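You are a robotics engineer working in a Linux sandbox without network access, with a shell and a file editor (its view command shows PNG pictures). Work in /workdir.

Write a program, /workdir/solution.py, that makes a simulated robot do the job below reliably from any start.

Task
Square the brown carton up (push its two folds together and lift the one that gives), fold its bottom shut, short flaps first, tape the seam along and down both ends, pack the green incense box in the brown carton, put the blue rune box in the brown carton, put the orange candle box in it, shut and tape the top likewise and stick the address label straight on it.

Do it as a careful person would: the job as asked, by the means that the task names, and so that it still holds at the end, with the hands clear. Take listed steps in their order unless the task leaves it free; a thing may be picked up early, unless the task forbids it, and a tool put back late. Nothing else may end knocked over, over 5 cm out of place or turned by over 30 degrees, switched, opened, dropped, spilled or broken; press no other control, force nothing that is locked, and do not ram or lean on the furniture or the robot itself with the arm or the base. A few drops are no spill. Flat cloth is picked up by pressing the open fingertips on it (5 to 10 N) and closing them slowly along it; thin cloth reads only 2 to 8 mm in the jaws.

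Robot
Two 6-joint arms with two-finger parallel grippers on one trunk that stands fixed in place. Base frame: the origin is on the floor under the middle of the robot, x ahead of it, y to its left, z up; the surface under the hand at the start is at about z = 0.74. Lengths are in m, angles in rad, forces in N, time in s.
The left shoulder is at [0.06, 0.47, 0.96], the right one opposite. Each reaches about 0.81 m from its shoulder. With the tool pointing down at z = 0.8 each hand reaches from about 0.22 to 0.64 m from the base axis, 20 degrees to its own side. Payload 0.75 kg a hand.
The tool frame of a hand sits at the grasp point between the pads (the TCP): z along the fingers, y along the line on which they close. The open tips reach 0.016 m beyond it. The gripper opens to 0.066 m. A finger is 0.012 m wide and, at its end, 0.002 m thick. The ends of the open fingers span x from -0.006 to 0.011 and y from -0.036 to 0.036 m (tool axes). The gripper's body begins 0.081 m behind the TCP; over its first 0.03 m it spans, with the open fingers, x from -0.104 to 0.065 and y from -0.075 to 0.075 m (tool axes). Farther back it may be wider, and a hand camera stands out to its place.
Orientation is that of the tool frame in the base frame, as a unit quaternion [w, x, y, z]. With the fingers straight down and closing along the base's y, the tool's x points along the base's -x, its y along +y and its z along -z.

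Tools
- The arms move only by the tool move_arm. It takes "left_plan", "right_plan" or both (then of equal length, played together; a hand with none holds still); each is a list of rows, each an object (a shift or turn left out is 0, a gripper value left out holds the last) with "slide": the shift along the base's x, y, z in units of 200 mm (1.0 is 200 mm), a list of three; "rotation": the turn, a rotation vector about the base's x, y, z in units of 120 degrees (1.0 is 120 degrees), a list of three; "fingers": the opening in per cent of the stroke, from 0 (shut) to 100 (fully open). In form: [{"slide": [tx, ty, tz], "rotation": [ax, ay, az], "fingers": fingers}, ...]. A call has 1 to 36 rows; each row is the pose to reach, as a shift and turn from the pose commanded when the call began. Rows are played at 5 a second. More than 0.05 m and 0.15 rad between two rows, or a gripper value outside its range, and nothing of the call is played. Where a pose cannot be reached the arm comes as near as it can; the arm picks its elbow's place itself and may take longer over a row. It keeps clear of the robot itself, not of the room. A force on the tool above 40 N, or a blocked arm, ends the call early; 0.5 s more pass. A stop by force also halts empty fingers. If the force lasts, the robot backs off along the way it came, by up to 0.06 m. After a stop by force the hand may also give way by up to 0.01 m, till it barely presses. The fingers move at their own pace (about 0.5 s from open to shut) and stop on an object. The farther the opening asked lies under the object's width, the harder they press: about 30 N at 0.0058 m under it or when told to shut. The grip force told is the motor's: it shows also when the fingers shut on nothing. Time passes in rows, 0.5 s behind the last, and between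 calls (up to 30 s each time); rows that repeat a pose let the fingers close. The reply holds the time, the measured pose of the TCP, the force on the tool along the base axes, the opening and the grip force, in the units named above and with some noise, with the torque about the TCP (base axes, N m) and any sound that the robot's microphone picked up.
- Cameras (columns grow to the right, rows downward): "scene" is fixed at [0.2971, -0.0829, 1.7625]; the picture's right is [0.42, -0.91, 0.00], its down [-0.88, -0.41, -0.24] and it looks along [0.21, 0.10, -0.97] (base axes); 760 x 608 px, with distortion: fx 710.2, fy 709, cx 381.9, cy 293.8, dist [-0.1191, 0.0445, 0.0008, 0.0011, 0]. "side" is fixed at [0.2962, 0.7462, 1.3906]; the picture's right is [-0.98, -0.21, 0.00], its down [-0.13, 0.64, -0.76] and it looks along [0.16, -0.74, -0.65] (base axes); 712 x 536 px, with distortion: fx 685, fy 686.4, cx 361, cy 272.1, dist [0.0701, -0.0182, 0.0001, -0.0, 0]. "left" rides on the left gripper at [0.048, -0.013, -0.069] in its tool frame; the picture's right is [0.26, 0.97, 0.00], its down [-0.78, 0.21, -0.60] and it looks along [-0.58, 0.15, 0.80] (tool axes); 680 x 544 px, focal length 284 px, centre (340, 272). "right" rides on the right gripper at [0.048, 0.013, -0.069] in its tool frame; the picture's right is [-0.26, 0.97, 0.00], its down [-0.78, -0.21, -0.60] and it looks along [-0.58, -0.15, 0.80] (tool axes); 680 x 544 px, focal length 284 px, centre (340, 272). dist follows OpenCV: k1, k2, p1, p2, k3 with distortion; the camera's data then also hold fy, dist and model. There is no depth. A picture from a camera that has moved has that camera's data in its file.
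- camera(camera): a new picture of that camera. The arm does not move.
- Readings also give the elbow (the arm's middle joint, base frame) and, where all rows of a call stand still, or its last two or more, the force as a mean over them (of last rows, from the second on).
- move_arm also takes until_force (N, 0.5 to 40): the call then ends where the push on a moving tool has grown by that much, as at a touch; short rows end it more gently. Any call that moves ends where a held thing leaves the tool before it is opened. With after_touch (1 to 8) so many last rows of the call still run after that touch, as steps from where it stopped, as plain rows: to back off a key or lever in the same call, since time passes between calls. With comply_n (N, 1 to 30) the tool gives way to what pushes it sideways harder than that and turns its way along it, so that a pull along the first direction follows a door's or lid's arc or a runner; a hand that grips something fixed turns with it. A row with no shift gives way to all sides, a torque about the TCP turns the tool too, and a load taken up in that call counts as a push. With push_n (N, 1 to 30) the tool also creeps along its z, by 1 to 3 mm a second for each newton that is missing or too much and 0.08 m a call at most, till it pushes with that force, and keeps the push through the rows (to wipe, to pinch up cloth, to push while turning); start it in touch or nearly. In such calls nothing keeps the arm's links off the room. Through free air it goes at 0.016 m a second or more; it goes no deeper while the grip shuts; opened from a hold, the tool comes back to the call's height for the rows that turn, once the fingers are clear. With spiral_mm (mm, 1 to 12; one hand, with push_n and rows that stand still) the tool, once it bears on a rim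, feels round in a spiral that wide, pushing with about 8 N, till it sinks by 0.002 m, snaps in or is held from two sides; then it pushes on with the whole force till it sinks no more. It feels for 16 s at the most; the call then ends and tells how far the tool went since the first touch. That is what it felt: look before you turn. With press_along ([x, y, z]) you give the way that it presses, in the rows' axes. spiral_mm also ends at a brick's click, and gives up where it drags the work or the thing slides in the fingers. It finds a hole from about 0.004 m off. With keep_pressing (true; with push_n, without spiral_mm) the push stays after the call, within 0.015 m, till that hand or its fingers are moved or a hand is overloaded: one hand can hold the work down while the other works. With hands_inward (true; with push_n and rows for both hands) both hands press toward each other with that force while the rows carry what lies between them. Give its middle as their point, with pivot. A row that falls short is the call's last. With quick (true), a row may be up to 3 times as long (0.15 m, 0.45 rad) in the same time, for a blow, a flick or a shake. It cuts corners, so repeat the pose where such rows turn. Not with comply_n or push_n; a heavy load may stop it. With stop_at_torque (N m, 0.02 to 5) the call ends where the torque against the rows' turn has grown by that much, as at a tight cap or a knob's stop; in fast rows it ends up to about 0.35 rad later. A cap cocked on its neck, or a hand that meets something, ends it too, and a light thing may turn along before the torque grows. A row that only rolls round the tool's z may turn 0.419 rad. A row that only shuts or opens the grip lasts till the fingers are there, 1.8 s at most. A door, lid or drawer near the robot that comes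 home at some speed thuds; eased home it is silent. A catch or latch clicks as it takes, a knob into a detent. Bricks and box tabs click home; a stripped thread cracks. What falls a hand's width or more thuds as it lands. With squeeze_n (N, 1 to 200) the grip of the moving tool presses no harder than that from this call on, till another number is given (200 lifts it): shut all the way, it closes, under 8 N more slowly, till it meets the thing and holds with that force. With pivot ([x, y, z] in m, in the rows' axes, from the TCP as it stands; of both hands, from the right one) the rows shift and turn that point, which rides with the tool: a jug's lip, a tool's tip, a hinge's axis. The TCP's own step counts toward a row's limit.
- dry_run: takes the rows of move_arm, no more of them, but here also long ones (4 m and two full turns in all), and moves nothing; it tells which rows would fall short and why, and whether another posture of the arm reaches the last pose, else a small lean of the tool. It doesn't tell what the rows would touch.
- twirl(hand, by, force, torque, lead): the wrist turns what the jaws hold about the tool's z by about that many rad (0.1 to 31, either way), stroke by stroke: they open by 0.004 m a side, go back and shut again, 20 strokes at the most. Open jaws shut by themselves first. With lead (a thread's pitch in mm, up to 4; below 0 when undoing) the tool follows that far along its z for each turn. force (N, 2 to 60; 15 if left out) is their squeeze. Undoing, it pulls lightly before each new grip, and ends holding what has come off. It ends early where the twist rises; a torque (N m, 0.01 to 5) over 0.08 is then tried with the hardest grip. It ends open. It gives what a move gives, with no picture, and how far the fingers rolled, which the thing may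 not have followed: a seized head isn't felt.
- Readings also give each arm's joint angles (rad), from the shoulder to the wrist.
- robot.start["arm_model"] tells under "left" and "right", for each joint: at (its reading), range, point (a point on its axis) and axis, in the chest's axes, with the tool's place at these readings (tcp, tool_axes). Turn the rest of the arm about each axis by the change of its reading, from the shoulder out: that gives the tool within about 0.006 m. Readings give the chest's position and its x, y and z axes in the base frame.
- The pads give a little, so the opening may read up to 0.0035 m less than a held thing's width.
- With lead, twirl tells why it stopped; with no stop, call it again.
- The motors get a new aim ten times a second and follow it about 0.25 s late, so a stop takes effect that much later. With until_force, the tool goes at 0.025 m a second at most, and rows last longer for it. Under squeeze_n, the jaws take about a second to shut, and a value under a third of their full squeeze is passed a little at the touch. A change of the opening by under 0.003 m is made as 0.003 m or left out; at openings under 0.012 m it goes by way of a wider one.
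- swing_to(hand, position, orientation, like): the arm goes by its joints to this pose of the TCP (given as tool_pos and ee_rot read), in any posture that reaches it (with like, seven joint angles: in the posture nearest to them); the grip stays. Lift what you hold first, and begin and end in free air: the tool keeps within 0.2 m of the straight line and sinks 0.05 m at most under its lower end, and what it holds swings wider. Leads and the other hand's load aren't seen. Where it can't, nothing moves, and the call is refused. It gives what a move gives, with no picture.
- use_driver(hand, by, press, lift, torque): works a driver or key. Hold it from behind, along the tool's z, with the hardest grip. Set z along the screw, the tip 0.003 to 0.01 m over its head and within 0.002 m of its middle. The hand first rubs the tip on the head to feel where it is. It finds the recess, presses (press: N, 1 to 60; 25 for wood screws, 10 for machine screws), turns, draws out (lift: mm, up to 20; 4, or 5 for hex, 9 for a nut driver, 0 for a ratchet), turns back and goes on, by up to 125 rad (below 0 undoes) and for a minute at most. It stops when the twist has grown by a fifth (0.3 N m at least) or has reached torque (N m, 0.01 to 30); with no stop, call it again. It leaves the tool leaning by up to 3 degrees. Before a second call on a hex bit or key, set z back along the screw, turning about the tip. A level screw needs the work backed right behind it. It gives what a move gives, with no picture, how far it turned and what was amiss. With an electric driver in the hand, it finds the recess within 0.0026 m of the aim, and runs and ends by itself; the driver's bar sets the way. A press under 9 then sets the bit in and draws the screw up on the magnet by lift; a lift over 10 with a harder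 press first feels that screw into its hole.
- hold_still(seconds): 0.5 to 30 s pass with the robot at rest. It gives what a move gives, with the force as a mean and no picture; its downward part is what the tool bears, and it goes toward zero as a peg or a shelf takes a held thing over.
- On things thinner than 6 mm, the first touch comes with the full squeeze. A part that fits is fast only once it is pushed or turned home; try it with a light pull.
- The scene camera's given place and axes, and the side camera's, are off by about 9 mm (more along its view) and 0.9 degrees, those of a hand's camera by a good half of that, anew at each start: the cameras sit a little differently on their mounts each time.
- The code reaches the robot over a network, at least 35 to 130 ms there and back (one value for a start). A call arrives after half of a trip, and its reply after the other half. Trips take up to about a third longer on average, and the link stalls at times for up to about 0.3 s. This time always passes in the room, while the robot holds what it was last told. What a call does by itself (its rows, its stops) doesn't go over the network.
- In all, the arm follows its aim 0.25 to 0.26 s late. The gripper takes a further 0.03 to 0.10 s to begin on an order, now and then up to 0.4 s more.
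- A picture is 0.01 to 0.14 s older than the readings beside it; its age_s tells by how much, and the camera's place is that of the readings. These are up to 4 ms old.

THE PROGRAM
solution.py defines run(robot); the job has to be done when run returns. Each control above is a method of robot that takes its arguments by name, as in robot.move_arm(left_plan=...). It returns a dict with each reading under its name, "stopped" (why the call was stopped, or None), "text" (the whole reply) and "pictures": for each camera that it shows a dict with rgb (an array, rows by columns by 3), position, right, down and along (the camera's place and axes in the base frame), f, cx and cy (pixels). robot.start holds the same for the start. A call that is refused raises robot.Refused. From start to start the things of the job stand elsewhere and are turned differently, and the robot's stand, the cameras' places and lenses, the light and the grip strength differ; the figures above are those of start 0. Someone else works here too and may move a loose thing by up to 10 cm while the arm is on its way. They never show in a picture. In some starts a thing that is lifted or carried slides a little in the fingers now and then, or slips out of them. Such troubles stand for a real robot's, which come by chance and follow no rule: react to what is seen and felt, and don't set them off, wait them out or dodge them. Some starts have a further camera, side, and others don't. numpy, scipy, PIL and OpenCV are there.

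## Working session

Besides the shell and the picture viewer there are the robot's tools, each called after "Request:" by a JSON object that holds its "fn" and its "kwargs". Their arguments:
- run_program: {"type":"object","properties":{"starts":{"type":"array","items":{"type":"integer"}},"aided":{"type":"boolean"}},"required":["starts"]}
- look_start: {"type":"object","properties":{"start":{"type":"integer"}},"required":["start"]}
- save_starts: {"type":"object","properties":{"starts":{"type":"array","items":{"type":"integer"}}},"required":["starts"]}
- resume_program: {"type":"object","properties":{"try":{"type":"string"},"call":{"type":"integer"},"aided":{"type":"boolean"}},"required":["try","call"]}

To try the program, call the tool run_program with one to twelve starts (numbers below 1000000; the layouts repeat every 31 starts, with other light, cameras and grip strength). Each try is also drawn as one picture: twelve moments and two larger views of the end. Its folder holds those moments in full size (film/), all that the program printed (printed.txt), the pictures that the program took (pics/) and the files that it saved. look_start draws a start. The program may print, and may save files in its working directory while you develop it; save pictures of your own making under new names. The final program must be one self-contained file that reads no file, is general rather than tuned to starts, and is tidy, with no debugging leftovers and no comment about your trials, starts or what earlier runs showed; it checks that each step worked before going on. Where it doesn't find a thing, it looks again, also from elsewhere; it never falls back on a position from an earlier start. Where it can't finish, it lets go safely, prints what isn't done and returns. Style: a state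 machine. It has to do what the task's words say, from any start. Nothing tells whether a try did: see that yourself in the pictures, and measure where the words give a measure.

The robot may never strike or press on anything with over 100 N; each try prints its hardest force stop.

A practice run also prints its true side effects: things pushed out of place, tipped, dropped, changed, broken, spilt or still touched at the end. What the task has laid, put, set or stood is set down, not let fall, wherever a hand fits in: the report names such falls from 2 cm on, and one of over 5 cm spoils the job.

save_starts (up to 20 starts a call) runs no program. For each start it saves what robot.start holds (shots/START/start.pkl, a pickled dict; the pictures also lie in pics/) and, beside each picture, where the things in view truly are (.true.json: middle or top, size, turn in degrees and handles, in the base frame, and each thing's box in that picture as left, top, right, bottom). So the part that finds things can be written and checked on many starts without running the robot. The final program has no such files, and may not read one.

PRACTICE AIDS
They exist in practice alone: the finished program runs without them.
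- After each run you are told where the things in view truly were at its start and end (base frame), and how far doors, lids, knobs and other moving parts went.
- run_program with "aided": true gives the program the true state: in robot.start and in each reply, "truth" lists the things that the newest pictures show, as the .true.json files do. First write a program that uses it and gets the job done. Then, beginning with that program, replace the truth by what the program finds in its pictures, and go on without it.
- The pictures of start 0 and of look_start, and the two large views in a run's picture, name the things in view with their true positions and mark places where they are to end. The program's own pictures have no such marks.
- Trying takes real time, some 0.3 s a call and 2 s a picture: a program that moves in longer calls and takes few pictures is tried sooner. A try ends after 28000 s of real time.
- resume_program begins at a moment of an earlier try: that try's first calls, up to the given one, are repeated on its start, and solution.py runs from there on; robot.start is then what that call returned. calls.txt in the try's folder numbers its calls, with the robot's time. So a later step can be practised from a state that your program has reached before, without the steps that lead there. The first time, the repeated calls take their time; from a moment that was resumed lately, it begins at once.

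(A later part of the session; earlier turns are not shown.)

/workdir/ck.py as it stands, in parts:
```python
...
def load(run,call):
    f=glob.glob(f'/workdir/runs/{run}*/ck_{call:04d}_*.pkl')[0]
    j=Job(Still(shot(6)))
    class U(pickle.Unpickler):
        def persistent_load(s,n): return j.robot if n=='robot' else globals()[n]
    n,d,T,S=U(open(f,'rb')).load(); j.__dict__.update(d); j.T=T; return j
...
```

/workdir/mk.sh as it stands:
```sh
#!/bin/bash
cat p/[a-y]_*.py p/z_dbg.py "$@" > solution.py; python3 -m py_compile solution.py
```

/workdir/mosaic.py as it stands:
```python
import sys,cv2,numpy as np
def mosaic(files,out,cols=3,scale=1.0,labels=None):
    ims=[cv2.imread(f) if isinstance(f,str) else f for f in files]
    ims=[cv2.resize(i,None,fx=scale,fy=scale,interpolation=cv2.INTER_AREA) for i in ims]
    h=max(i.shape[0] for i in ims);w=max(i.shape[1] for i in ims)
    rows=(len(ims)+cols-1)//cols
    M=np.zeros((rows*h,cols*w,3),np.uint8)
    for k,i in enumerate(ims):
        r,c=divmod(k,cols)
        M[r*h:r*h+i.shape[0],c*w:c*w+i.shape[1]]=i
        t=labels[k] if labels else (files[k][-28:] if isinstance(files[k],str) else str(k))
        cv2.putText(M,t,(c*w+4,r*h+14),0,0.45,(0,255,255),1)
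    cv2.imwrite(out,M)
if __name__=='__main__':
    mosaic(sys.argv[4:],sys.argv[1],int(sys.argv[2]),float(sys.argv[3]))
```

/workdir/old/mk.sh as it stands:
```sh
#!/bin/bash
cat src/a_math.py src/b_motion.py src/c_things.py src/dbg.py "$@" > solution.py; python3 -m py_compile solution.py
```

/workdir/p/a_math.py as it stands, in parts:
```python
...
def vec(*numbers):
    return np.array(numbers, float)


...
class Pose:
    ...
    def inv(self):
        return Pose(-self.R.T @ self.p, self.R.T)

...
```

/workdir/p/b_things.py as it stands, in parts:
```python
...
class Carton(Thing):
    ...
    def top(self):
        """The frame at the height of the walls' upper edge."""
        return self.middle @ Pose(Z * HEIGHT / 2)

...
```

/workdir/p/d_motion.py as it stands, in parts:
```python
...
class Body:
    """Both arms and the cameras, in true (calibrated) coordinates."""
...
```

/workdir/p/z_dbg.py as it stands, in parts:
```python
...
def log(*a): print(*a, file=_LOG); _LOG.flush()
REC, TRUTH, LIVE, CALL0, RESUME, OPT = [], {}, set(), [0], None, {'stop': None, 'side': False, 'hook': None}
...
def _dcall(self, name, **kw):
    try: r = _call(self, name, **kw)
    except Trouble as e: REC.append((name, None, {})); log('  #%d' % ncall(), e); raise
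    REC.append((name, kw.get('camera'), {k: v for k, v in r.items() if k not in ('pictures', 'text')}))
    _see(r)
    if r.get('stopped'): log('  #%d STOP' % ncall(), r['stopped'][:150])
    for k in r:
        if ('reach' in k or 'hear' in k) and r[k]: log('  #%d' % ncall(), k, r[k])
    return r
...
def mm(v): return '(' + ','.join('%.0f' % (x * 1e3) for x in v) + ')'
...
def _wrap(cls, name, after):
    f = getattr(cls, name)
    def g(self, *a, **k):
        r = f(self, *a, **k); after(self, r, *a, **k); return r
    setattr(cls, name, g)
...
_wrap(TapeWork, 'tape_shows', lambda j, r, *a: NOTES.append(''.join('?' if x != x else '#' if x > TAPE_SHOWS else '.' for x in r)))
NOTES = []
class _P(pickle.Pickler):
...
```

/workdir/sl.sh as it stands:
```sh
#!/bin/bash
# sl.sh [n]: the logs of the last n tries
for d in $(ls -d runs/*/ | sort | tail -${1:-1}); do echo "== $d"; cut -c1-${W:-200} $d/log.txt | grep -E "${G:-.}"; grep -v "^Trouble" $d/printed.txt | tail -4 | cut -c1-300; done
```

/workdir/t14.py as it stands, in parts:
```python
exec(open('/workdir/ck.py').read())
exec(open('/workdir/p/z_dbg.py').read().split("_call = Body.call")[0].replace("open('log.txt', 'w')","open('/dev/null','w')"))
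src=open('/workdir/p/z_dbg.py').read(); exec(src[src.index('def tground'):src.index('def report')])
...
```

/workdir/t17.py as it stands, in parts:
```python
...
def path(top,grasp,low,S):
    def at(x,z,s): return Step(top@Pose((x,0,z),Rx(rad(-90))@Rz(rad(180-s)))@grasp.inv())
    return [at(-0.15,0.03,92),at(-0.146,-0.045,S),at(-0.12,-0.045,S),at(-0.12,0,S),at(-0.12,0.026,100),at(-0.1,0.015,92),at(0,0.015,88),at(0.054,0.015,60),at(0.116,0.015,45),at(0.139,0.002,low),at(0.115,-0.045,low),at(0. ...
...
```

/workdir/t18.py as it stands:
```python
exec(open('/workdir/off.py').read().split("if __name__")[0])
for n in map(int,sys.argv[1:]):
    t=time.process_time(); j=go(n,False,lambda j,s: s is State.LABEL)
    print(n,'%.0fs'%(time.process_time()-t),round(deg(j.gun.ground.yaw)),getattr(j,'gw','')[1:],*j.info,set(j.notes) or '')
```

```bash
cd /workdir; sleep 20; nproc; ps aux | grep t18 | head; cat v/o1.txt v/o2.txt | tr -d "' " | cut -c1-330
```

```text
2
agent    11320  0.0  0.0   4320  2676 ?        S    22:54   0:00 grep t18
120s-159((0,0,50,0,79),0.34,40)0.21/3((456,-71),124,[((5,),0.24,28),((45,),0.2,40),((0.02,135,58),0.3,18)])0.21/30.21/3((456,-71),124,[((26,),0.24,25),((35,),0.32,39),((0.02,135,58),0.2,18)])0.21/3
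321s116((0,0,0,0,79),0.11,40)0.13/3((456,-71),124,[((5,),0.24,28),((45,),0.2,40),((0.02,135,58),0.3,18)])0.13/30.16/3((456,-71),124,[((26,),0.24,25),((35,),0.32,39),((0.02,135,58),0.2,18)])0.16/3
5FAIL18PICKtherightarmhasnowaytodothis[<lambda>:84,pick:50,plan:59,plan:62]
(180,17,10,0,np.float64(-0.014875))bend1ease-0.01at1.0/4hi1room7at1.0ball-7vsorange[0.63-0.440.77]7
520s-151((0,0,25,0,79),0.21,18)0.15/3((456,-71),124,[((5,),0.24,28),((45,),0.2,40),((0.02,135,58),0.3,18)])0.16/3
725s-150((0,0,25,0,79),0.24,40)0.19/3((456,-71),124,[((5,),0.24,28),((45,),0.2,40),((0.02,135,58),0.3,18)])0.19/30.19/3((456,-71),124,[((26,),0.24,25),((35,),0.32,39),((0.02,135,58),0.2,18)])0.19/3
921s-175((0,0,-25,0,79),0.21,40)0.19/3((456,-71),124,[((5,),0.24,28),((45,),0.2,40),((0.02,135,58),0.3,18)])0.19/30.19/3((456,-71),124,[((26,),0.24,25),((35,),0.32,39),((0.02,135,58),0.2,18)])0.19/3
1124s107((0,0,0,30,79),0.21,40)0.13/3((456,-71),124,[((5,),0.24,28),((45,),0.2,40),((0.02,135,58),0.3,18)])0.13/30.15/3((456,-71),124,[((26,),0.24,25),((35,),0.32,39),((0.02,135,58),0.2,18)])0.15/3
1326s-153((0,0,25,0,79),0.21,40)0.18/3((456,-71),124,[((5,),0.24,28),((45,),0.2,40),((0.02,135,58),0.3,18)])0.18/30.18/3((456,-71),124,[((26,),0.24,25),((35,),0.32,39),((0.02,135,58),0.2,18)])0.18/3
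1553s-68((0,0,0,-60,79),0.39,40)0.21/3((456,-71),124,[((5,),0.24,28),((45,),0.2,40),((0.02,135,58),0.3,18)])0.21/30.21/3((456,-71),124,[((26,),0.24,25),((35,),0.32,39),((0.02,135,58),0.2,18)])0.21/3
1722s17((0,8,25,60,79),0.23,40)0.17/3((456,-71),124,[((5,),0.24,28),((45,),0.2,40),((0.02,135,58),0.3,18)])0.17/30.17/3((456,-71),124,[((26,),0.24,25),((35,),0.32,39),((0.02,135,58),0.2,18)])0.17/3
1930s12((0,15,25,90,79),0.18,40)0.13/3((456,-71),124,[((5,),0.21,24),((45,),0.2,40),((0.02,135,58),0.3,18)])0.12/30.13/3((456,-71),124,[((20,),0.18,14),((35,),0.32,39),((0.02,135,58),0.2,18)])0.12/3
2151s13((0,8,25,60,79),0.2,40)0.17/3((456,-71),124,[((5,),0.24,28),((45,),0.2,40),((0.02,135,58),0.3,18)])0.17/30.17/3((456,-71),124,[((26,),0.24,25),((35,),0.32,39),((0.02,135,58),0.2,18)])0.17/3
2332s-67((0,0,0,-90,79),0.27,40)0.15/3((456,-71),124,[((5,),0.24,28),((45,),0.2,40),((0.02,135,58),0.3,18)])0.15/30.15/3((456,-71),124,[((26,),0.24,25),((35,),0.32,39),((0.02,135,58),0.2,18)])0.15/3
2547s-12((0,-15,-25,-90,79),0.12,40)0.14/3((456,-71),124,[((5,),0.24,28),((45,),0.2,40),((0.02,135,58),0.3,18)])0.14/30.14/3((456,-71),124,[((26,),0.24,25),((35,),0.32,39),((0.02,135,58),0.2,18)])0.14/3
2736s85((0,0,25,0,79),0.26,40)0.13/3((456,-71),124,[((5,),0.24,28),((45,),0.2,40),((0.02,135,58),0.3,18)])0.13/30.17/3((456,-71),124,[((20,),0.18,14),((35,),0.32,39),((0.02,135,58),0.2,18)])0.17/3
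2935s86((0,0,0,60,79),0.26,40)0.13/3((456,-71),124,[((5,),0.24,28),((45,),0.2,40),((0.02,135,58),0.3,18)])0.13/30.15/3((456,-71),124,[((26,),0.24,25),((35,),0.32,39),((0.02,135,58),0.2,18)])0.15/3
```

```bash
cd /workdir; cat > v/tt.py <<'EOF'
import sys as _sys
_fo = Body.follow
def _dfo(j, paths, *a, **k):
    h = len(j.heard); _fo(j, paths, *a, **k); f = _sys._getframe(1)
    if f.f_code.co_name != 'stage' or j.right.thing is not j.gun or f.f_locals['name'] in ('poise',): return
    a = j.right; U = j.carton.top.inv(); g = TRUTH.get('red tape gun'); cw = TRUTH['brown carton']; M = a.pose @ a.grasp
    dc, dh = U.R @ (vec(*g['centre']) - M @ vec(-0.141, 0.05, 0)), U.R @ (vec(*g['handles'][0]) - M @ vec(-0.235, 0.032, 0))
    log('   ', f.f_locals['name'], f"car{mm((U @ vec(*cw['centre']))[:2])} w{a.width * 1e3:.1f} read{mm((U @ M).p)} off{mm(dc + (dc - dh) * 1.5)}", j.heard[h:])
Body.follow = _dfo
EOF
python3 - <<'EOF'
s=open('/workdir/p/z_dbg.py').read()
s=s.replace("if ('reach' in k or 'hear' in k) and r[k]: log","if ('reach' in k or 'hear' in k) and r[k] and r[k] not in ('rip', 'snap', 'snap, rip', 'rip, snap'): log")
s=s.replace("NOTES = []","_wrap(TapeWork, 'tape', lambda j, r: NOTES.append('OK' if r else 'FLAWED'))\nNOTES = []")
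open('/workdir/p/z_dbg.py','w').write(s)
EOF
echo "OPT['stop']=lambda j,s: j.visits[State.RECOVER]>2 or (j.visits[s]>3 and s is not State.TURN) or s is State.TIP_OVER" > v/x.py; ./mk.sh v/tt.py v/x.py
export OMP_NUM_THREADS=1 OPENBLAS_NUM_THREADS=1; (timeout 500 python3 -u t18.py 0 4 8 10 12 14 16 > v/o1.txt 2>&1 &)
```

```text
(no output)
```

Request:
{"fn": "run_program", "kwargs": {"starts": [42,33,46], "aided": true}}

```text
start 42: the program ran to its end; ended at 276 s after 144 calls; force stops 0; side effects: none; picture: runs/079_start42/film.png
truly, at the start (base frame, m): brown carton middle [0.492, 0.033, 0.742], turned -91.0 degrees; green incense box middle [0.415, 0.285, 0.762], turned -87.0 degrees; brown carton inside top [0.447, 0.034, 0.818], turned -91.0 degrees; blue rune box middle [0.485, -0.582, 0.765], turned 2.0 degrees; orange candle box middle [0.458, -0.484, 0.774], turned 13.0 degrees; address label middle [0.55, 0.285, 0.824], turned -90.0 degrees; brown carton left bottom flap middle [0.407, 0.07, 0.748], turned to 0.0 degrees (shut 90.0, open 0.0); brown carton front bottom flap middle [0.403, 0.035, 0.742], turned to 0.0 degrees (shut 90.0, open 0.0); brown carton left wall middle [0.492, 0.069, 0.748], turned to 2.0 degrees (shut 90.0, open 0.0); order board middle [0.515, 0.285, 0.744], turned -90.0 degrees; brown carton left top flap middle [0.577, 0.068, 0.748], turned to 0.0 degrees (shut 90.0, open 0.0); label feeder middle [0.576, 0.285, 0.786], turned -90.0 degrees; brown carton back bottom flap middle [0.401, -0.115, 0.751], turned to 0.0 degrees (shut 90.0, open 0.0); brown carton front top flap middle [0.58, 0.032, 0.742], turned to 0.0 degrees (shut 90.0, open 0.0); brown carton back wall middle [0.49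, -0.116, 0.751], turned to 178.0 degrees (shut 90.0, open 0.0); brown carton back top flap middle [0.579, -0.118, 0.751], turned to 0.0 degrees (shut 90.0, open 0.0)
truly, at the end (base frame, m): brown carton middle [0.341, 0.035, 0.866], turned -21.0 degrees; green incense box middle [0.415, 0.285, 0.762], turned -87.0 degrees; brown carton inside top [0.369, 0.106, 0.911], turned -21.0 degrees; blue rune box middle [0.485, -0.582, 0.765], turned 2.0 degrees; orange candle box middle [0.458, -0.484, 0.774], turned 13.0 degrees; address label middle [0.55, 0.285, 0.824], turned -90.0 degrees; brown carton front bottom flap middle [0.341, 0.034, 0.955], turned to -0.7 degrees (shut 90.0, open 0.0); brown carton left bottom flap middle [0.298, 0.123, 0.951], turned to 1.0 degrees (shut 90.0, open 0.0); brown carton back bottom flap middle [0.462, 0.13, 0.955], turned to -1.2 degrees (shut 90.0, open 0.0); brown carton right bottom flap middle [0.504, 0.041, 0.951], turned to 1.2 degrees (shut 90.0, open 0.0); brown carton left wall middle [0.298, 0.124, 0.866], turned to 58.9 degrees (shut 90.0, open 0.0); brown carton back wall middle [0.461, 0.13, 0.866], turned to 121.1 degrees (shut 90.0, open 0.0); brown carton right wall middle [0.505, 0.041, 0.866], turned to 58.9 degrees (shut 90.0, open 0.0); brown carton front top flap middle [0.341, 0.035, 0.778], turned to 0.3 degrees (shut 90.0, open 0.0); brown carton left top flap middle [0.298, 0.124, 0.782], turned to 0.0 degrees (shut 90.0, open 0.0); brown carton back top flap middle [0.461, 0.129, 0.778], turned to 0.9 degrees (shut 90.0, open 0.0)
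truly, parts that move: brown carton left bottom flap turns from 90 (shut) to 0 (open) degrees: 0 at the start, -21.8 to 1.9 on the way, 1 at the end; brown carton front bottom flap turns from 90 (shut) to 0 (open) degrees: 0 at the start, -1.1 to 1.6 on the way, -0.7 at the end; brown carton left wall turns from 90 (shut) to 0 (open) degrees: 2 at the start, 2 to 109.3 on the way, 58.9 at the end; brown carton left top flap turns from 90 (shut) to 0 (open) degrees: 0 at the start, 0 to 0 on the way, 0 at the end; brown carton back bottom flap turns from 90 (shut) to 0 (open) degrees: 0 at the start, -1.2 to 0 on the way, -1.2 at the end; brown carton front top flap turns from 90 (shut) to 0 (open) degrees: 0 at the start, -1.1 to 0.8 on the way, 0.3 at the end; brown carton back wall turns from 90 (shut) to 0 (open) degrees: 178 at the start, 70.7 to 178 on the way, 121.1 at the end; brown carton back top flap turns from 90 (shut) to 0 (open) degrees: 0 at the start, 0 to 0.9 on the way, 0.9 at the end
Trouble as I tried to fold the short flaps: the carton is not as expected
Trouble as I tried to let go and look again: the carton is not as expected
Trouble as I tried to let go and look again: the carton is not as expected

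start 33: the program ran to its end; ended at 549 s after 295 calls; force stops 0; side effects: order gun is still touched; picture: runs/079_start33/film.png
truly, at the start (base frame, m): brown carton middle [0.465, 0.085, 0.742], turned -90.0 degrees; green incense box middle [0.387, 0.382, 0.762], turned -86.0 degrees; brown carton inside top [0.42, 0.085, 0.818], turned -90.0 degrees; blue rune box middle [0.434, -0.542, 0.765], turned -16.0 degrees; orange candle box middle [0.438, -0.441, 0.774], turned -5.0 degrees; address label middle [0.522, 0.383, 0.824], turned -89.0 degrees; brown carton left bottom flap middle [0.38, 0.12, 0.748], turned to 0.0 degrees (shut 90.0, open 0.0); brown carton front bottom flap middle [0.376, 0.085, 0.742], turned to 0.0 degrees (shut 90.0, open 0.0); brown carton left wall middle [0.465, 0.12, 0.748], turned to 2.0 degrees (shut 90.0, open 0.0); brown carton back bottom flap middle [0.376, -0.065, 0.751], turned to 0.0 degrees (shut 90.0, open 0.0); brown carton left top flap middle [0.55, 0.12, 0.748], turned to 0.0 degrees (shut 90.0, open 0.0); brown carton back wall middle [0.465, -0.065, 0.751], turned to 178.0 degrees (shut 90.0, open 0.0); brown carton front top flap middle [0.554, 0.085, 0.742], turned to 0.0 degrees (shut 90.0, open 0.0); brown carton back top flap middle [0.554, -0.065, 0.751], turned to 0.0 degrees (shut 90.0, open 0.0); order board middle [0.487, 0.383, 0.744], turned -89.0 degrees; label feeder middle [0.548, 0.384, 0.786], turned -90.0 degrees
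truly, at the end (base frame, m): brown carton middle [0.415, -0.107, 0.866], turned -53.0 degrees; green incense box middle [0.387, 0.382, 0.762], turned -86.0 degrees; brown carton inside top [0.477, -0.061, 0.911], turned -53.0 degrees; blue rune box middle [0.434, -0.542, 0.765], turned -16.0 degrees; orange candle box middle [0.438, -0.441, 0.774], turned -5.0 degrees; address label middle [0.522, 0.383, 0.824], turned -89.0 degrees; red tape gun middle [0.588, -0.23, 1.087], turned 118.0 degrees; brown carton left bottom flap middle [0.433, -0.005, 0.913], turned to 90.0 degrees (shut 90.0, open 0.0); brown carton right bottom flap middle [0.523, -0.121, 0.913], turned to 90.0 degrees (shut 90.0, open 0.0); brown carton left wall middle [0.411, 0.027, 0.866], turned to 88.1 degrees (shut 90.0, open 0.0); brown carton right wall middle [0.545, -0.152, 0.866], turned to 88.1 degrees (shut 90.0, open 0.0); brown carton back bottom flap middle [0.51, -0.042, 0.917], turned to 90.3 degrees (shut 90.0, open 0.0); brown carton front bottom flap middle [0.446, -0.084, 0.917], turned to 90.3 degrees (shut 90.0, open 0.0); brown carton back wall middle [0.541, -0.019, 0.866], turned to 91.9 degrees (shut 90.0, open 0.0); brown carton left top flap middle [0.411, 0.027, 0.782], turned to 0.0 degrees (shut 90.0, open 0.0); brown carton back top flap middle [0.541, -0.019, 0.778], turned to -0.4 degrees (shut 90.0, open 0.0)
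truly, parts that move: brown carton left bottom flap turns from 90 (shut) to 0 (open) degrees: 0 at the start, -21.9 to 96.2 on the way, 90 at the end; brown carton front bottom flap turns from 90 (shut) to 0 (open) degrees: 0 at the start, -1.5 to 90.3 on the way, 90.3 at the end; brown carton left wall turns from 90 (shut) to 0 (open) degrees: 2 at the start, 2 to 108.9 on the way, 88.1 at the end; brown carton back bottom flap turns from 90 (shut) to 0 (open) degrees: 0 at the start, -1.5 to 90.3 on the way, 90.3 at the end; brown carton left top flap turns from 90 (shut) to 0 (open) degrees: 0 at the start, 0 to 0 on the way, 0 at the end; brown carton back wall turns from 90 (shut) to 0 (open) degrees: 178 at the start, 71.1 to 178 on the way, 91.9 at the end; brown carton front top flap turns from 90 (shut) to 0 (open) degrees: 0 at the start, -4.7 to 2.3 on the way, 0.8 at the end; brown carton back top flap turns from 90 (shut) to 0 (open) degrees: 0 at the start, -0.5 to 8.9 on the way, -0.4 at the end
Trouble as I tried to tape the seam: the brown carton is not where it was

start 46: the program ran to its end; ended at 541 s after 284 calls; force stops 0; side effects: none; picture: runs/079_start46/film.png
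truly, at the start (base frame, m): brown carton middle [0.415, 0.035, 0.742], turned -90.0 degrees; green incense box middle [0.54, 0.415, 0.762], turned 178.0 degrees; brown carton inside top [0.37, 0.035, 0.818], turned -90.0 degrees; blue rune box middle [0.52, -0.302, 0.765], turned -173.0 degrees; orange candle box middle [0.556, -0.397, 0.774], turned -162.0 degrees; address label middle [0.528, 0.28, 0.824], turned 175.0 degrees; brown carton back bottom flap middle [0.326, -0.115, 0.751], turned to 0.0 degrees (shut 90.0, open 0.0); brown carton back wall middle [0.415, -0.115, 0.751], turned to 178.0 degrees (shut 90.0, open 0.0); brown carton front bottom flap middle [0.326, 0.035, 0.742], turned to 0.0 degrees (shut 90.0, open 0.0); brown carton back top flap middle [0.504, -0.115, 0.751], turned to 0.0 degrees (shut 90.0, open 0.0); brown carton left bottom flap middle [0.33, 0.07, 0.748], turned to 0.0 degrees (shut 90.0, open 0.0); brown carton left wall middle [0.415, 0.07, 0.748], turned to 2.0 degrees (shut 90.0, open 0.0); brown carton front top flap middle [0.504, 0.035, 0.742], turned to 0.0 degrees (shut 90.0, open 0.0); brown carton left top flap middle [0.5, 0.07, 0.748], turned to 0.0 degrees (shut 90.0, open 0.0); label feeder middle [0.525, 0.254, 0.786], turned 175.0 degrees
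truly, at the end (base frame, m): brown carton middle [0.342, -0.005, 0.866], turned -88.0 degrees; green incense box middle [0.54, 0.414, 0.762], turned 178.0 degrees; brown carton inside top [0.418, -0.002, 0.911], turned -88.0 degrees; blue rune box middle [0.52, -0.302, 0.765], turned -173.0 degrees; orange candle box middle [0.556, -0.397, 0.774], turned -162.0 degrees; address label middle [0.528, 0.28, 0.824], turned 175.0 degrees; brown carton left bottom flap middle [0.414, 0.069, 0.913], turned to 89.8 degrees (shut 90.0, open 0.0); brown carton right bottom flap middle [0.423, -0.078, 0.913], turned to 89.8 degrees (shut 90.0, open 0.0); brown carton left wall middle [0.414, 0.107, 0.866], turned to 87.9 degrees (shut 90.0, open 0.0); brown carton right wall middle [0.423, -0.116, 0.866], turned to 87.9 degrees (shut 90.0, open 0.0); brown carton front bottom flap middle [0.38, -0.003, 0.917], turned to 90.1 degrees (shut 90.0, open 0.0); brown carton back bottom flap middle [0.457, -0.005, 0.917], turned to 90.1 degrees (shut 90.0, open 0.0); brown carton left top flap middle [0.414, 0.107, 0.782], turned to 0.0 degrees (shut 90.0, open 0.0); brown carton right top flap middle [0.423, -0.116, 0.782], turned to -0.0 degrees (shut 90.0, open 0.0); brown carton back wall middle [0.495, -0.004, 0.866], turned to 92.1 degrees (shut 90.0, open 0.0); label feeder middle [0.526, 0.254, 0.786], turned 175.0 degrees
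truly, parts that move: brown carton back bottom flap turns from 90 (shut) to 0 (open) degrees: 0 at the start, -1.4 to 90.3 on the way, 90.1 at the end; brown carton back wall turns from 90 (shut) to 0 (open) degrees: 178 at the start, 70.5 to 178 on the way, 92.1 at the end; brown carton front bottom flap turns from 90 (shut) to 0 (open) degrees: 0 at the start, -1.5 to 90.3 on the way, 90.1 at the end; brown carton back top flap turns from 90 (shut) to 0 (open) degrees: 0 at the start, -0.6 to 6.6 on the way, 0.3 at the end; brown carton left bottom flap turns from 90 (shut) to 0 (open) degrees: 0 at the start, -20 to 92.1 on the way, 89.8 at the end; brown carton left wall turns from 90 (shut) to 0 (open) degrees: 2 at the start, 2 to 109.5 on the way, 87.9 at the end; brown carton front top flap turns from 90 (shut) to 0 (open) degrees: 0 at the start, -3.3 to 1.6 on the way, 0.3 at the end; brown carton left top flap turns from 90 (shut) to 0 (open) degrees: 0 at the start, 0 to 0 on the way, 0 at the end
```

```bash
cd /workdir; ./sl.sh 3; cat v/o1.txt | tr -d "' " | cut -c1-330
```

```text
== runs/079_start33/
0 SURVEY M (467,10,818) h90 2 0 0 0 0 | T d(2,0,-0) dh-0.1 tilt0 2 0 -0 0 0 / 0 -0 0 0
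50 SQUARE cf0.91 feel(-0,2) w0.96 M (466,2,818) h91 77 0 0 0 0 | T d(1,2,-0) dh-0.0 tilt0 77 0 -0 0 0 / 0 -0 0 0
77 STAND cf0.84 w0.95 M (419,2,866) h91 88 -9 -8 -2 0 | T d(2,2,-0) dh-0.1 tilt0 88 -9 -9 1 0 / 0 -0 0 0
98 SHORT_FLAPS cf0.89 w0.84 M (421,-3,866) h90 88 50 63 -2 0 | T d(2,1,-0) dh-0.3 tilt0 87 50 65 -1 -2 / 0 -0 1 1
112 SHORT_FLAPS cf0.70 w0.91 M (423,-6,866) h91 88 65 65 -2 0 | T d(2,1,-0) dh-0.2 tilt0 87 66 67 -2 -1 / 0 -0 1 1
126 LONG_FLAPS cf0.75 w0.93 M (415,-1,866) h97 88 78 78 47 54 | T d(2,2,0) dh0.0 tilt0 88 88 88 47 53 / 0 -0 1 2
160 TURN cf0.87 w0.92 M (454,-66,866) h125 88 78 78 47 54 | T d(2,2,0) dh-0.4 tilt0 88 88 89 47 52 / 0 -0 0 1
174 TAKE_GUN cf0.86 M (454,-66,866) h125 88 78 78 47 54 | T d(2,2,0) dh-0.4 tilt0 88 88 89 47 52 / 0 -0 0 1
    lower car(2,80) w21.6 read(-140,2,-43) off(-0,-2,1) 
    touch car(2,80) w21.6 read(-126,-2,-47) off(-2,-0,3) 
    stick car(2,80) w21.8 read(-123,-1,-46) off(-5,-3,-0) rip
    climb car(2,80) w22.0 read(-116,2,-3) off(-17,-4,-8) rip
    crest car(2,80) w22.0 read(-116,2,1) off(-16,-2,-9) 
    land car(2,80) w21.8 read(-111,2,8) off(-10,-9,5) rip
  #218 heard rip, rip
    begin car(2,80) w23.5 read(-36,-5,21) off(-31,-9,8) rip, rip
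  #222 heard rip, rip, rip, rip, rip, rip
    go on car(9,68) w19.8 read(141,1,-5) off(-3,-8,-3) rip, rip, rip, rip, rip, riprip
    meet car(9,68) w19.8 read(136,2,-8) off(-4,-10,-6) rip
    descend car(8,68) w19.8 read(135,-0,-21) off(-3,-9,-8) rip
    end car(8,68) w19.8 read(134,-1,-41) off(-2,-8,-10) rip
    cut car(-7,68) w20.2 read(181,1,65) off(13,10,-9) snap
190 TAPE rg0.77/8(-1,4,-4) cf0.92 FLAWED M (454,-67,866) h125 88 90 90 90 90 | T d(-11,-1,0) dh-2.4 tilt0 88 90 90 90 90 / 0 -0 -1 1
    lower car(-2,78) w19.8 read(-141,-1,-43) off(-3,-1,3) 
    touch car(-2,78) w19.8 read(-127,-2,-45) off(-7,-1,0) 
    stick car(-2,78) w19.8 read(-125,-0,-45) off(-7,-2,-3) rip
    climb car(-2,78) w19.8 read(-123,0,-4) off(-10,-3,-3) rip
    crest car(-2,78) w19.8 read(-123,-0,0) off(-10,-2,-5) 
    land car(-2,78) w19.8 read(-104,-0,14) off(-6,-1,4) rip
  #259 heard rip, rip
    begin car(-2,78) w19.8 read(-10,1,17) off(-5,-3,6) rip, rip
    go on car(4,62) w19.8 read(141,0,1) off(5,1,3) snap
    meet car(4,62) w19.8 read(124,-1,-5) off(6,1,2) 
    descend car(4,62) w19.8 read(117,-6,0) off(7,1,4) 
    end car(4,62) w20.9 read(118,-8,-14) off(13,4,19) 
    cut car(-3,65) w19.6 read(172,1,65) off(5,12,7) 
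232 TAPE rg0.60/9(-10,-16,-3) rg0.61/9(-8,-18,-3) cf0.87 FLAWED M (465,-65,866) h127 88 90 90 90 90 | T d(-13,-2,0) dh0.4 tilt0 88 90 90 90 90 / 0 -0 -1 -0
272 TAPE TROUBLE #290 the brown carton is not where it was ['tape', 'come_to', 'confirm'] rg0.58/12(-9,-9,-4) rg0.60/12(-9,-9,-3) last0.29 M (465,-65,866) h127 88 90 90 90 90 | T d(-13,-2,0) dh0.4 til
290 RECOVER w0.87 M (480,-63,866) h127 88 90 90 122 95 | T d(2,0,0) dh-0.1 tilt0 88 90 90 90 90 / 0 -0 1 -0
calls 295 cpu 48
== runs/079_start42/
0 SURVEY M (491,-35,818) h90 2 0 0 0 0 | T d(0,6,-0) dh0.7 tilt0 2 0 -0 0 0 / 0 -0 0 0
50 LINE_UP cf0.92 w0.95 M (468,-51,818) h90 2 0 0 0 0 | T d(-0,6,-0) dh0.7 tilt0 2 0 -0 0 0 / 0 -0 0 0
63 SQUARE cf0.86 feel(1,1) w0.94 M (468,-61,818) h92 77 0 0 0 0 | T d(0,7,-0) dh0.4 tilt0 77 0 -0 0 0 / 0 -0 0 0
90 STAND cf0.83 w0.89 M (430,2,866) h91 86 -7 -8 0 -1 | T d(-2,7,-0) dh0.4 tilt0 85 -9 -9 1 0 / 0 -0 1 0
112 SHORT_FLAPS TROUBLE #126 the carton is not as expected ['fold_short_flaps', 'watch'] cf0.89 last0.35 M (414,80,866) h148 86 24 22 0 -1 | T d(9,-13,-0) dh-10.3 tilt0 59 1 1 -1 -1 / 0 -0 0 1
126 RECOVER TROUBLE #135 the carton is not as expected ['recover', 'watch'] last0.26 M (404,97,866) h157 86 30 8 -2 14 | T d(-1,5,-0) dh-1.5 tilt0 59 1 1 -1 -1 / 0 -0 0 1
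135 RECOVER TROUBLE #144 the carton is not as expected ['recover', 'watch'] last0.43 M (426,65,866) h159 86 -4 18 19 -1 | T d(21,-28,-0) dh0.7 tilt0 59 1 1 -1 -1 / 0 -1 0 1
calls 144 cpu 72
== runs/079_start46/
0 SURVEY M (416,-38,818) h90 2 0 0 0 0 | T d(1,2,-0) dh0.1 tilt0 2 0 -0 0 0 / 0 -0 0 0
58 LINE_UP cf0.85 w1.00 M (455,-35,818) h97 2 0 0 0 0 | T d(1,3,-0) dh0.1 tilt0 2 0 -0 0 0 / 0 -0 0 0
72 SQUARE cf0.90 feel(-1,-0) w0.97 M (459,-83,818) h97 77 0 0 0 0 | T d(2,2,-0) dh-0.0 tilt0 77 0 -0 0 0 / 0 0 0 0
101 STAND cf0.83 w0.95 M (421,2,866) h91 86 -9 -9 -2 0 | T d(2,3,-0) dh0.1 tilt0 86 -8 -8 0 0 / 0 -0 0 0
124 SHORT_FLAPS cf0.91 w0.90 M (422,4,866) h91 86 64 63 -2 0 | T d(3,4,-0) dh0.1 tilt0 87 63 63 -2 -1 / 0 -0 1 1
139 LONG_FLAPS cf0.72 w0.90 M (414,11,866) h97 86 78 78 47 53 | T d(1,5,0) dh0.3 tilt0 88 88 88 47 53 / 0 -0 -0 2
174 TURN cf0.86 w0.85 M (456,-67,866) h124 86 78 78 47 53 | T d(4,1,0) dh0.2 tilt0 88 88 88 46 52 / 0 -0 -0 1
189 TAKE_GUN cf0.84 M (456,-67,866) h124 86 78 78 47 53 | T d(4,1,0) dh0.2 tilt0 88 88 88 46 52 / 0 -0 -0 1
    lower car(5,81) w21.8 read(-139,-1,-41) off(-1,-1,3) 
    touch car(5,81) w21.8 read(-123,-1,-46) off(-3,-0,2) 
    stick car(5,81) w22.2 read(-119,0,-46) off(-9,-2,-2) 
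    stick car(5,81) w22.7 read(-114,0,-45) off(-16,-1,-7) 
    stick car(5,81) w23.4 read(-109,0,-44) off(-22,0,-9) 
    climb car(5,81) w24.6 read(-99,1,-1) off(-39,-3,-20) 
    crest car(5,81) w24.6 read(-98,1,1) off(-39,-3,-19) 
    land car(5,81) w21.8 read(-104,-2,17) off(0,-10,-2) rip
  #239 heard rip, rip
    begin car(5,81) w21.8 read(-11,-0,22) off(5,-8,-1) rip, rip
  #243 heard rip, rip
    go on car(8,89) w21.8 read(139,-0,3) off(-0,1,-4) rip, riprip
    meet car(8,89) w21.8 read(128,-3,-4) off(0,14,-7) 
    descend car(8,89) w22.5 read(125,-4,-16) off(2,21,-17) rip
    end car(8,89) w22.6 read(124,-4,-40) off(5,28,-22) rip
    cut car(8,89) w23.7 read(174,-0,66) off(28,-13,-15) snap
201 TAPE rg0.78/11(-2,5,-2) rg0.59/10(-0,4,-4) cf0.79 OK M (456,-68,866) h124 86 90 90 90 90 | T d(12,3,0) dh0.0 tilt0 88 90 90 90 90 / 0 -0 0 -0
251 PUT_GUN M (456,-68,866) h124 86 90 90 90 90 | T d(12,3,0) dh0.1 tilt0 88 90 90 90 90 / 0 -0 0 -0
264 INSPECT ################# M (447,-69,866) h124 86 90 90 90 90 | T d(4,2,0) dh-0.1 tilt0 88 90 90 90 90 / 0 -0 2 -0
269 TURN cf0.88 w0.95 M (421,-1,866) h93 86 90 90 90 90 | T d(2,3,0) dh0.2 tilt0 88 90 90 90 90 / 0 -0 0 0
calls 284 cpu 78
032s-9((0,-15,-25,-90,79),0.1,40)0.14/3((456,-71),124,[((5,),0.24,28),((45,),0.2,40),((0.02,135,58),0.3,18)])0.14/30.14/3((456,-71),124,[((26,),0.24,25),((35,),0.32,39),((0.02,135,58),0.2,18)])0.14/3
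433s25((0,0,25,60,79),0.3,40)0.16/3((456,-71),124,[((5,),0.24,28),((45,),0.2,40),((0.02,135,58),0.3,18)])0.16/30.16/3((456,-71),124,[((26,),0.24,25),((35,),0.32,39),((0.02,135,58),0.2,18)])0.16/3
827s10((0,15,25,90,79),0.23,40)0.13/3((456,-71),124,[((5,),0.21,24),((45,),0.2,40),((0.02,135,58),0.3,18)])0.12/30.13/3((456,-71),124,[((20,),0.18,14),((35,),0.32,39),((0.02,135,58),0.2,18)])0.12/3
1055s100((0,0,0,30,79),0.47,40)0.14/3((456,-71),124,[((5,),0.24,28),((45,),0.2,40),((0.02,135,58),0.3,18)])0.36/30.20/3((456,-71),124,[((26,),0.24,25),((35,),0.32,39),((0.02,135,58),0.2,18)])0.20/3
1258s-164((0,0,-50,0,79),0.28,34)0.21/3((456,-71),124,[((5,),0.24,28),((45,),0.2,40),((0.02,135,58),0.3,18)])0.21/30.23/3((456,-71),124,[((26,),0.24,25),((35,),0.32,39),((0.02,135,58),0.2,18)])0.23/3
1428s177((0,0,-25,0,79),0.32,40)0.29/3((456,-71),124,[((5,),0.24,28),((45,),0.2,40),((0.02,135,58),0.3,18)])0.27/30.22/3((456,-71),124,[((26,),0.24,25),((35,),0.32,39),((0.02,135,58),0.2,18)])0.22/3
1631s-178((0,0,-25,0,79),0.3,27)0.34/3((456,-71),124,[((5,),0.21,24),((45,),0.2,40),((0.02,135,58),0.3,18)])0.22/30.22/3((456,-71),124,[((26,),0.24,25),((35,),0.32,39),((0.02,135,58),0.2,18)])0.22/3
```

```bash
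cd /workdir; cat > t21.py <<'EOF'
import pickle,sys,glob,os,numpy as np
d=glob.glob(f'runs/{sys.argv[1]}*')[0]; rec=pickle.load(open(d+'/rec.pkl','rb'))[1]; base=min(int(os.path.basename(f)[3:7]) for f in glob.glob(d+'/ck_*.pkl'))
out=[]
for i in range(int(sys.argv[2]),int(sys.argv[3])+1):
    n,c,r=rec[i-1-base]
    if 'right_gripper_width' in r: out.append(f"{i}{n[0]}:{r['right_gripper_width']*1e3:.1f}/{r['right_finger_force']:.0f}")
    else: out.append(f'{i}:{c}')
print(*out)
EOF
python3 t21.py 079_start33 174 212; python3 t21.py 079_start46 189 232; ls runs/079_start46/pics | tail -32 | tr '\n' ' '
```

```text
174:scene 175:scene 176m:66.0/0 177:right 178m:40.0/0 179m:40.0/0 180m:40.0/0 181m:40.0/0 182:right 183m:40.0/0 184m:40.0/0 185m:40.0/0 186m:40.0/0 187m:40.0/0 188m:21.6/33 189m:21.6/33 190m:21.6/33 191m:21.6/33 192s:21.6/33 193s:21.6/33 194s:21.6/34 195m:21.6/33 196m:21.6/33 197m:21.6/33 198:left 199:scene 200m:21.6/33 201m:21.6/33 202m:21.6/33 203m:21.6/33 204:left 205:right 206:scene 207m:21.6/33 208m:21.6/33 209m:21.6/32 210m:21.6/33 211m:21.6/33 212m:21.6/33
189:scene 190:scene 191m:65.7/0 192:right 193m:39.6/0 194m:39.6/0 195:right 196m:39.6/0 197m:39.6/0 198m:39.6/0 199m:21.8/23 200m:21.8/23 201m:21.8/24 202m:21.8/23 203s:21.8/23 204s:21.8/23 205s:21.8/23 206s:21.8/22 207m:21.8/22 208m:21.8/22 209m:21.8/23 210m:21.8/23 211m:21.8/23 212:left 213:scene 214m:21.8/23 215m:21.8/23 216m:21.8/23 217m:21.8/22 218:left 219:scene 220m:21.8/23 221m:21.8/23 222m:21.8/23 223:left 224:right 225:scene 226m:21.8/23 227m:21.8/23 228m:21.8/23 229m:21.8/23 230m:21.8/22 231m:21.8/23 232m:21.8/22
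239_left.json 239_left.png 240_scene.json 240_scene.png 245_left.json 245_left.png 246_scene.json 246_scene.png 250_left.json 250_left.png 251_right.json 251_right.png 252_scene.json 252_scene.png 296_left.json 296_left.png 298_right.json 298_right.png 299_scene.json 299_scene.png 305_left.json 305_left.png 306_right.json 306_right.png 307_scene.json 307_scene.png 311_left.json 311_left.png 313_right.json 313_right.png 314_scene.json 314_scene.png 
```

```bash
cd /workdir; ls runs/079_start46/pics | grep png | tail -24 | tr '\n' ' '; P=runs/079_start46/pics; python3 mosaic.py v/m.png 2 1.0 $P/$(ls $P | grep right.png | tail -4 | head -1) $P/245_left.png $P/$(ls $P | grep right.png | tail -5 | head -1) $P/246_scene.png
```

```text
206_right.png 207_scene.png 211_left.png 213_right.png 214_scene.png 215_scene.png 217_right.png 220_right.png 239_left.png 240_scene.png 245_left.png 246_scene.png 250_left.png 251_right.png 252_scene.png 296_left.png 298_right.png 299_scene.png 305_left.png 306_right.png 307_scene.png 311_left.png 313_right.png 314_scene.png 
```

View /workdir/v/m.png

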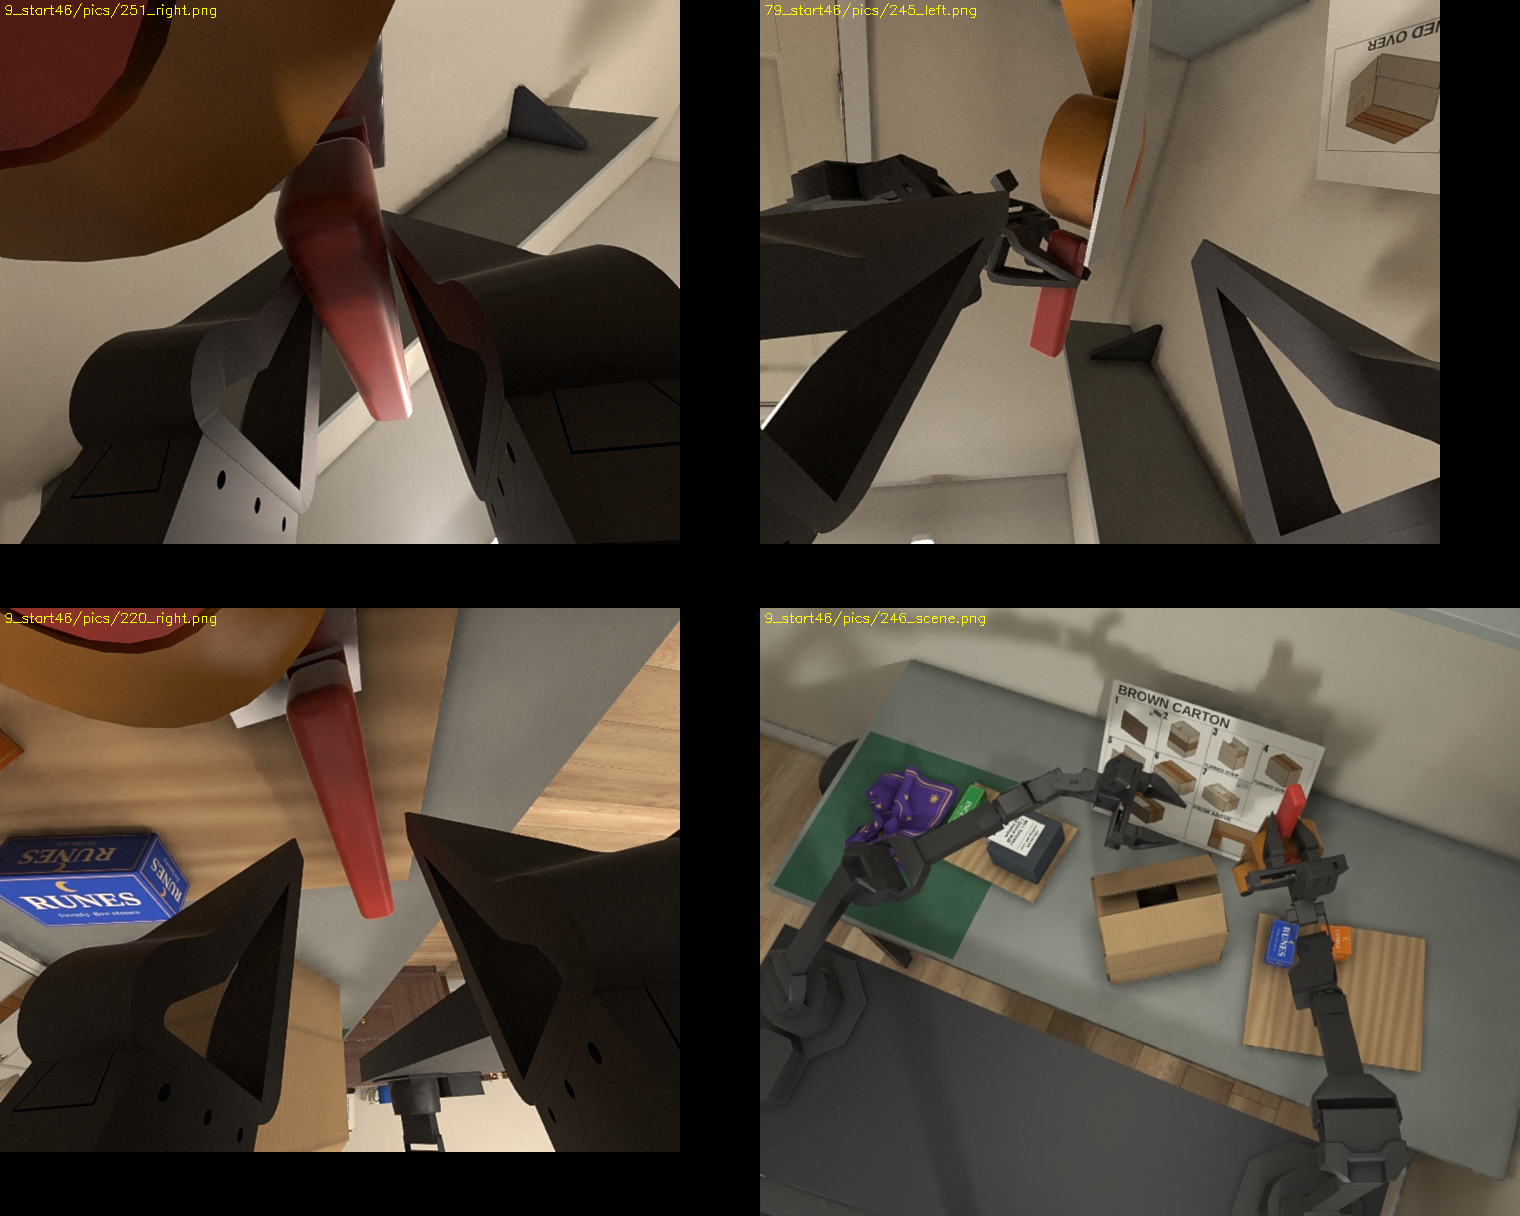

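```bash
cd /workdir; cat > t22.py <<'EOF'
import pickle,sys,glob,os,numpy as np,itertools
for d in sorted(glob.glob('runs/0[4-7]*')):
    if not os.path.exists(d+'/rec.pkl'): continue
    try: rec=pickle.load(open(d+'/rec.pkl','rb'))[1]
    except Exception: continue
    try: w=[(round(r['right_gripper_width']*1e3,1),round(r['right_finger_force'])) for n,c,r in rec if 'right_gripper_width' in r and 0.016<r['right_gripper_width']<0.026 and r['right_finger_force']>12]
    except Exception: continue
    if w: print(d[5:],w[0],[k for k,_ in itertools.groupby(x[0] for x in w)][:14])
EOF
python3 t22.py | cut -c1-150; python3 - <<'EOF'
import cv2
im=cv2.imread('/workdir/runs/079_start46/pics/217_right.png'); a=cv2.imread('/workdir/runs/079_start46/pics/245_left.png')[0:400,200:500]
cv2.imwrite('/workdir/v/m.png',cv2.hconcat([cv2.resize(im,None,fx=1.5,fy=1.5,interpolation=cv2.INTER_CUBIC),cv2.resize(a,(612,816),interpolation=cv2.INTER_CUBIC)]))
EOF
```

```text
071_start33 (21.6, 33) [21.6, 20.9, 20.7, 21.1, 20.9, 20.5, 20.7]
071_start42 (20.0, 26) [20.0, 19.8, 19.5, 24.4, 19.2, 19.0]
071_start6 (25.6, 33) [25.6, 21.8, 24.3, 21.8, 21.9, 22.6, 22.1]
072_start33 (20.9, 33) [20.9, 20.5]
073_start33 (21.6, 33) [21.6, 21.8, 21.6, 21.8, 21.6, 22.0, 21.6, 20.2, 19.8, 20.0, 19.8, 20.0, 19.8, 20.0]
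073_start42 (19.8, 26) [19.8, 19.5, 20.0, 19.5, 20.3, 19.5, 20.0, 19.8, 19.5, 19.2, 21.6, 19.8, 20.0, 19.5]
073_start6 (25.8, 33) [25.8, 21.8]
073_start62 (20.3, 33) [20.3, 23.2, 22.2, 21.7]
074_start42 (19.8, 26) [19.8, 20.5, 19.5, 19.8, 19.5, 20.3, 20.0, 19.5]
075_start42 (19.8, 25) [19.8, 19.5, 19.8, 19.5, 19.8, 20.0, 20.8, 21.3, 22.4, 23.4, 23.9, 20.5, 19.5, 19.2]
076_start42 (19.8, 26) [19.8, 19.5]
077_start42 (20.0, 26) [20.0, 19.8, 19.5, 19.8, 20.0, 20.8, 22.1, 22.6, 19.8, 25.0, 19.2, 20.0, 20.3, 19.8]
078_start42 (19.8, 25) [19.8, 19.5, 19.8, 20.0, 20.8, 19.5, 20.0, 20.3, 20.5, 19.5, 19.8, 19.2]
079_start33 (21.6, 33) [21.6, 21.8, 22.0, 21.8, 23.5, 19.8, 20.2, 19.8, 20.9, 19.6]
079_start46 (21.8, 23) [21.8, 22.2, 22.7, 23.4, 24.6, 21.8, 22.5, 22.6, 23.7, 22.7, 22.6, 22.1, 22.0, 21.8]
```

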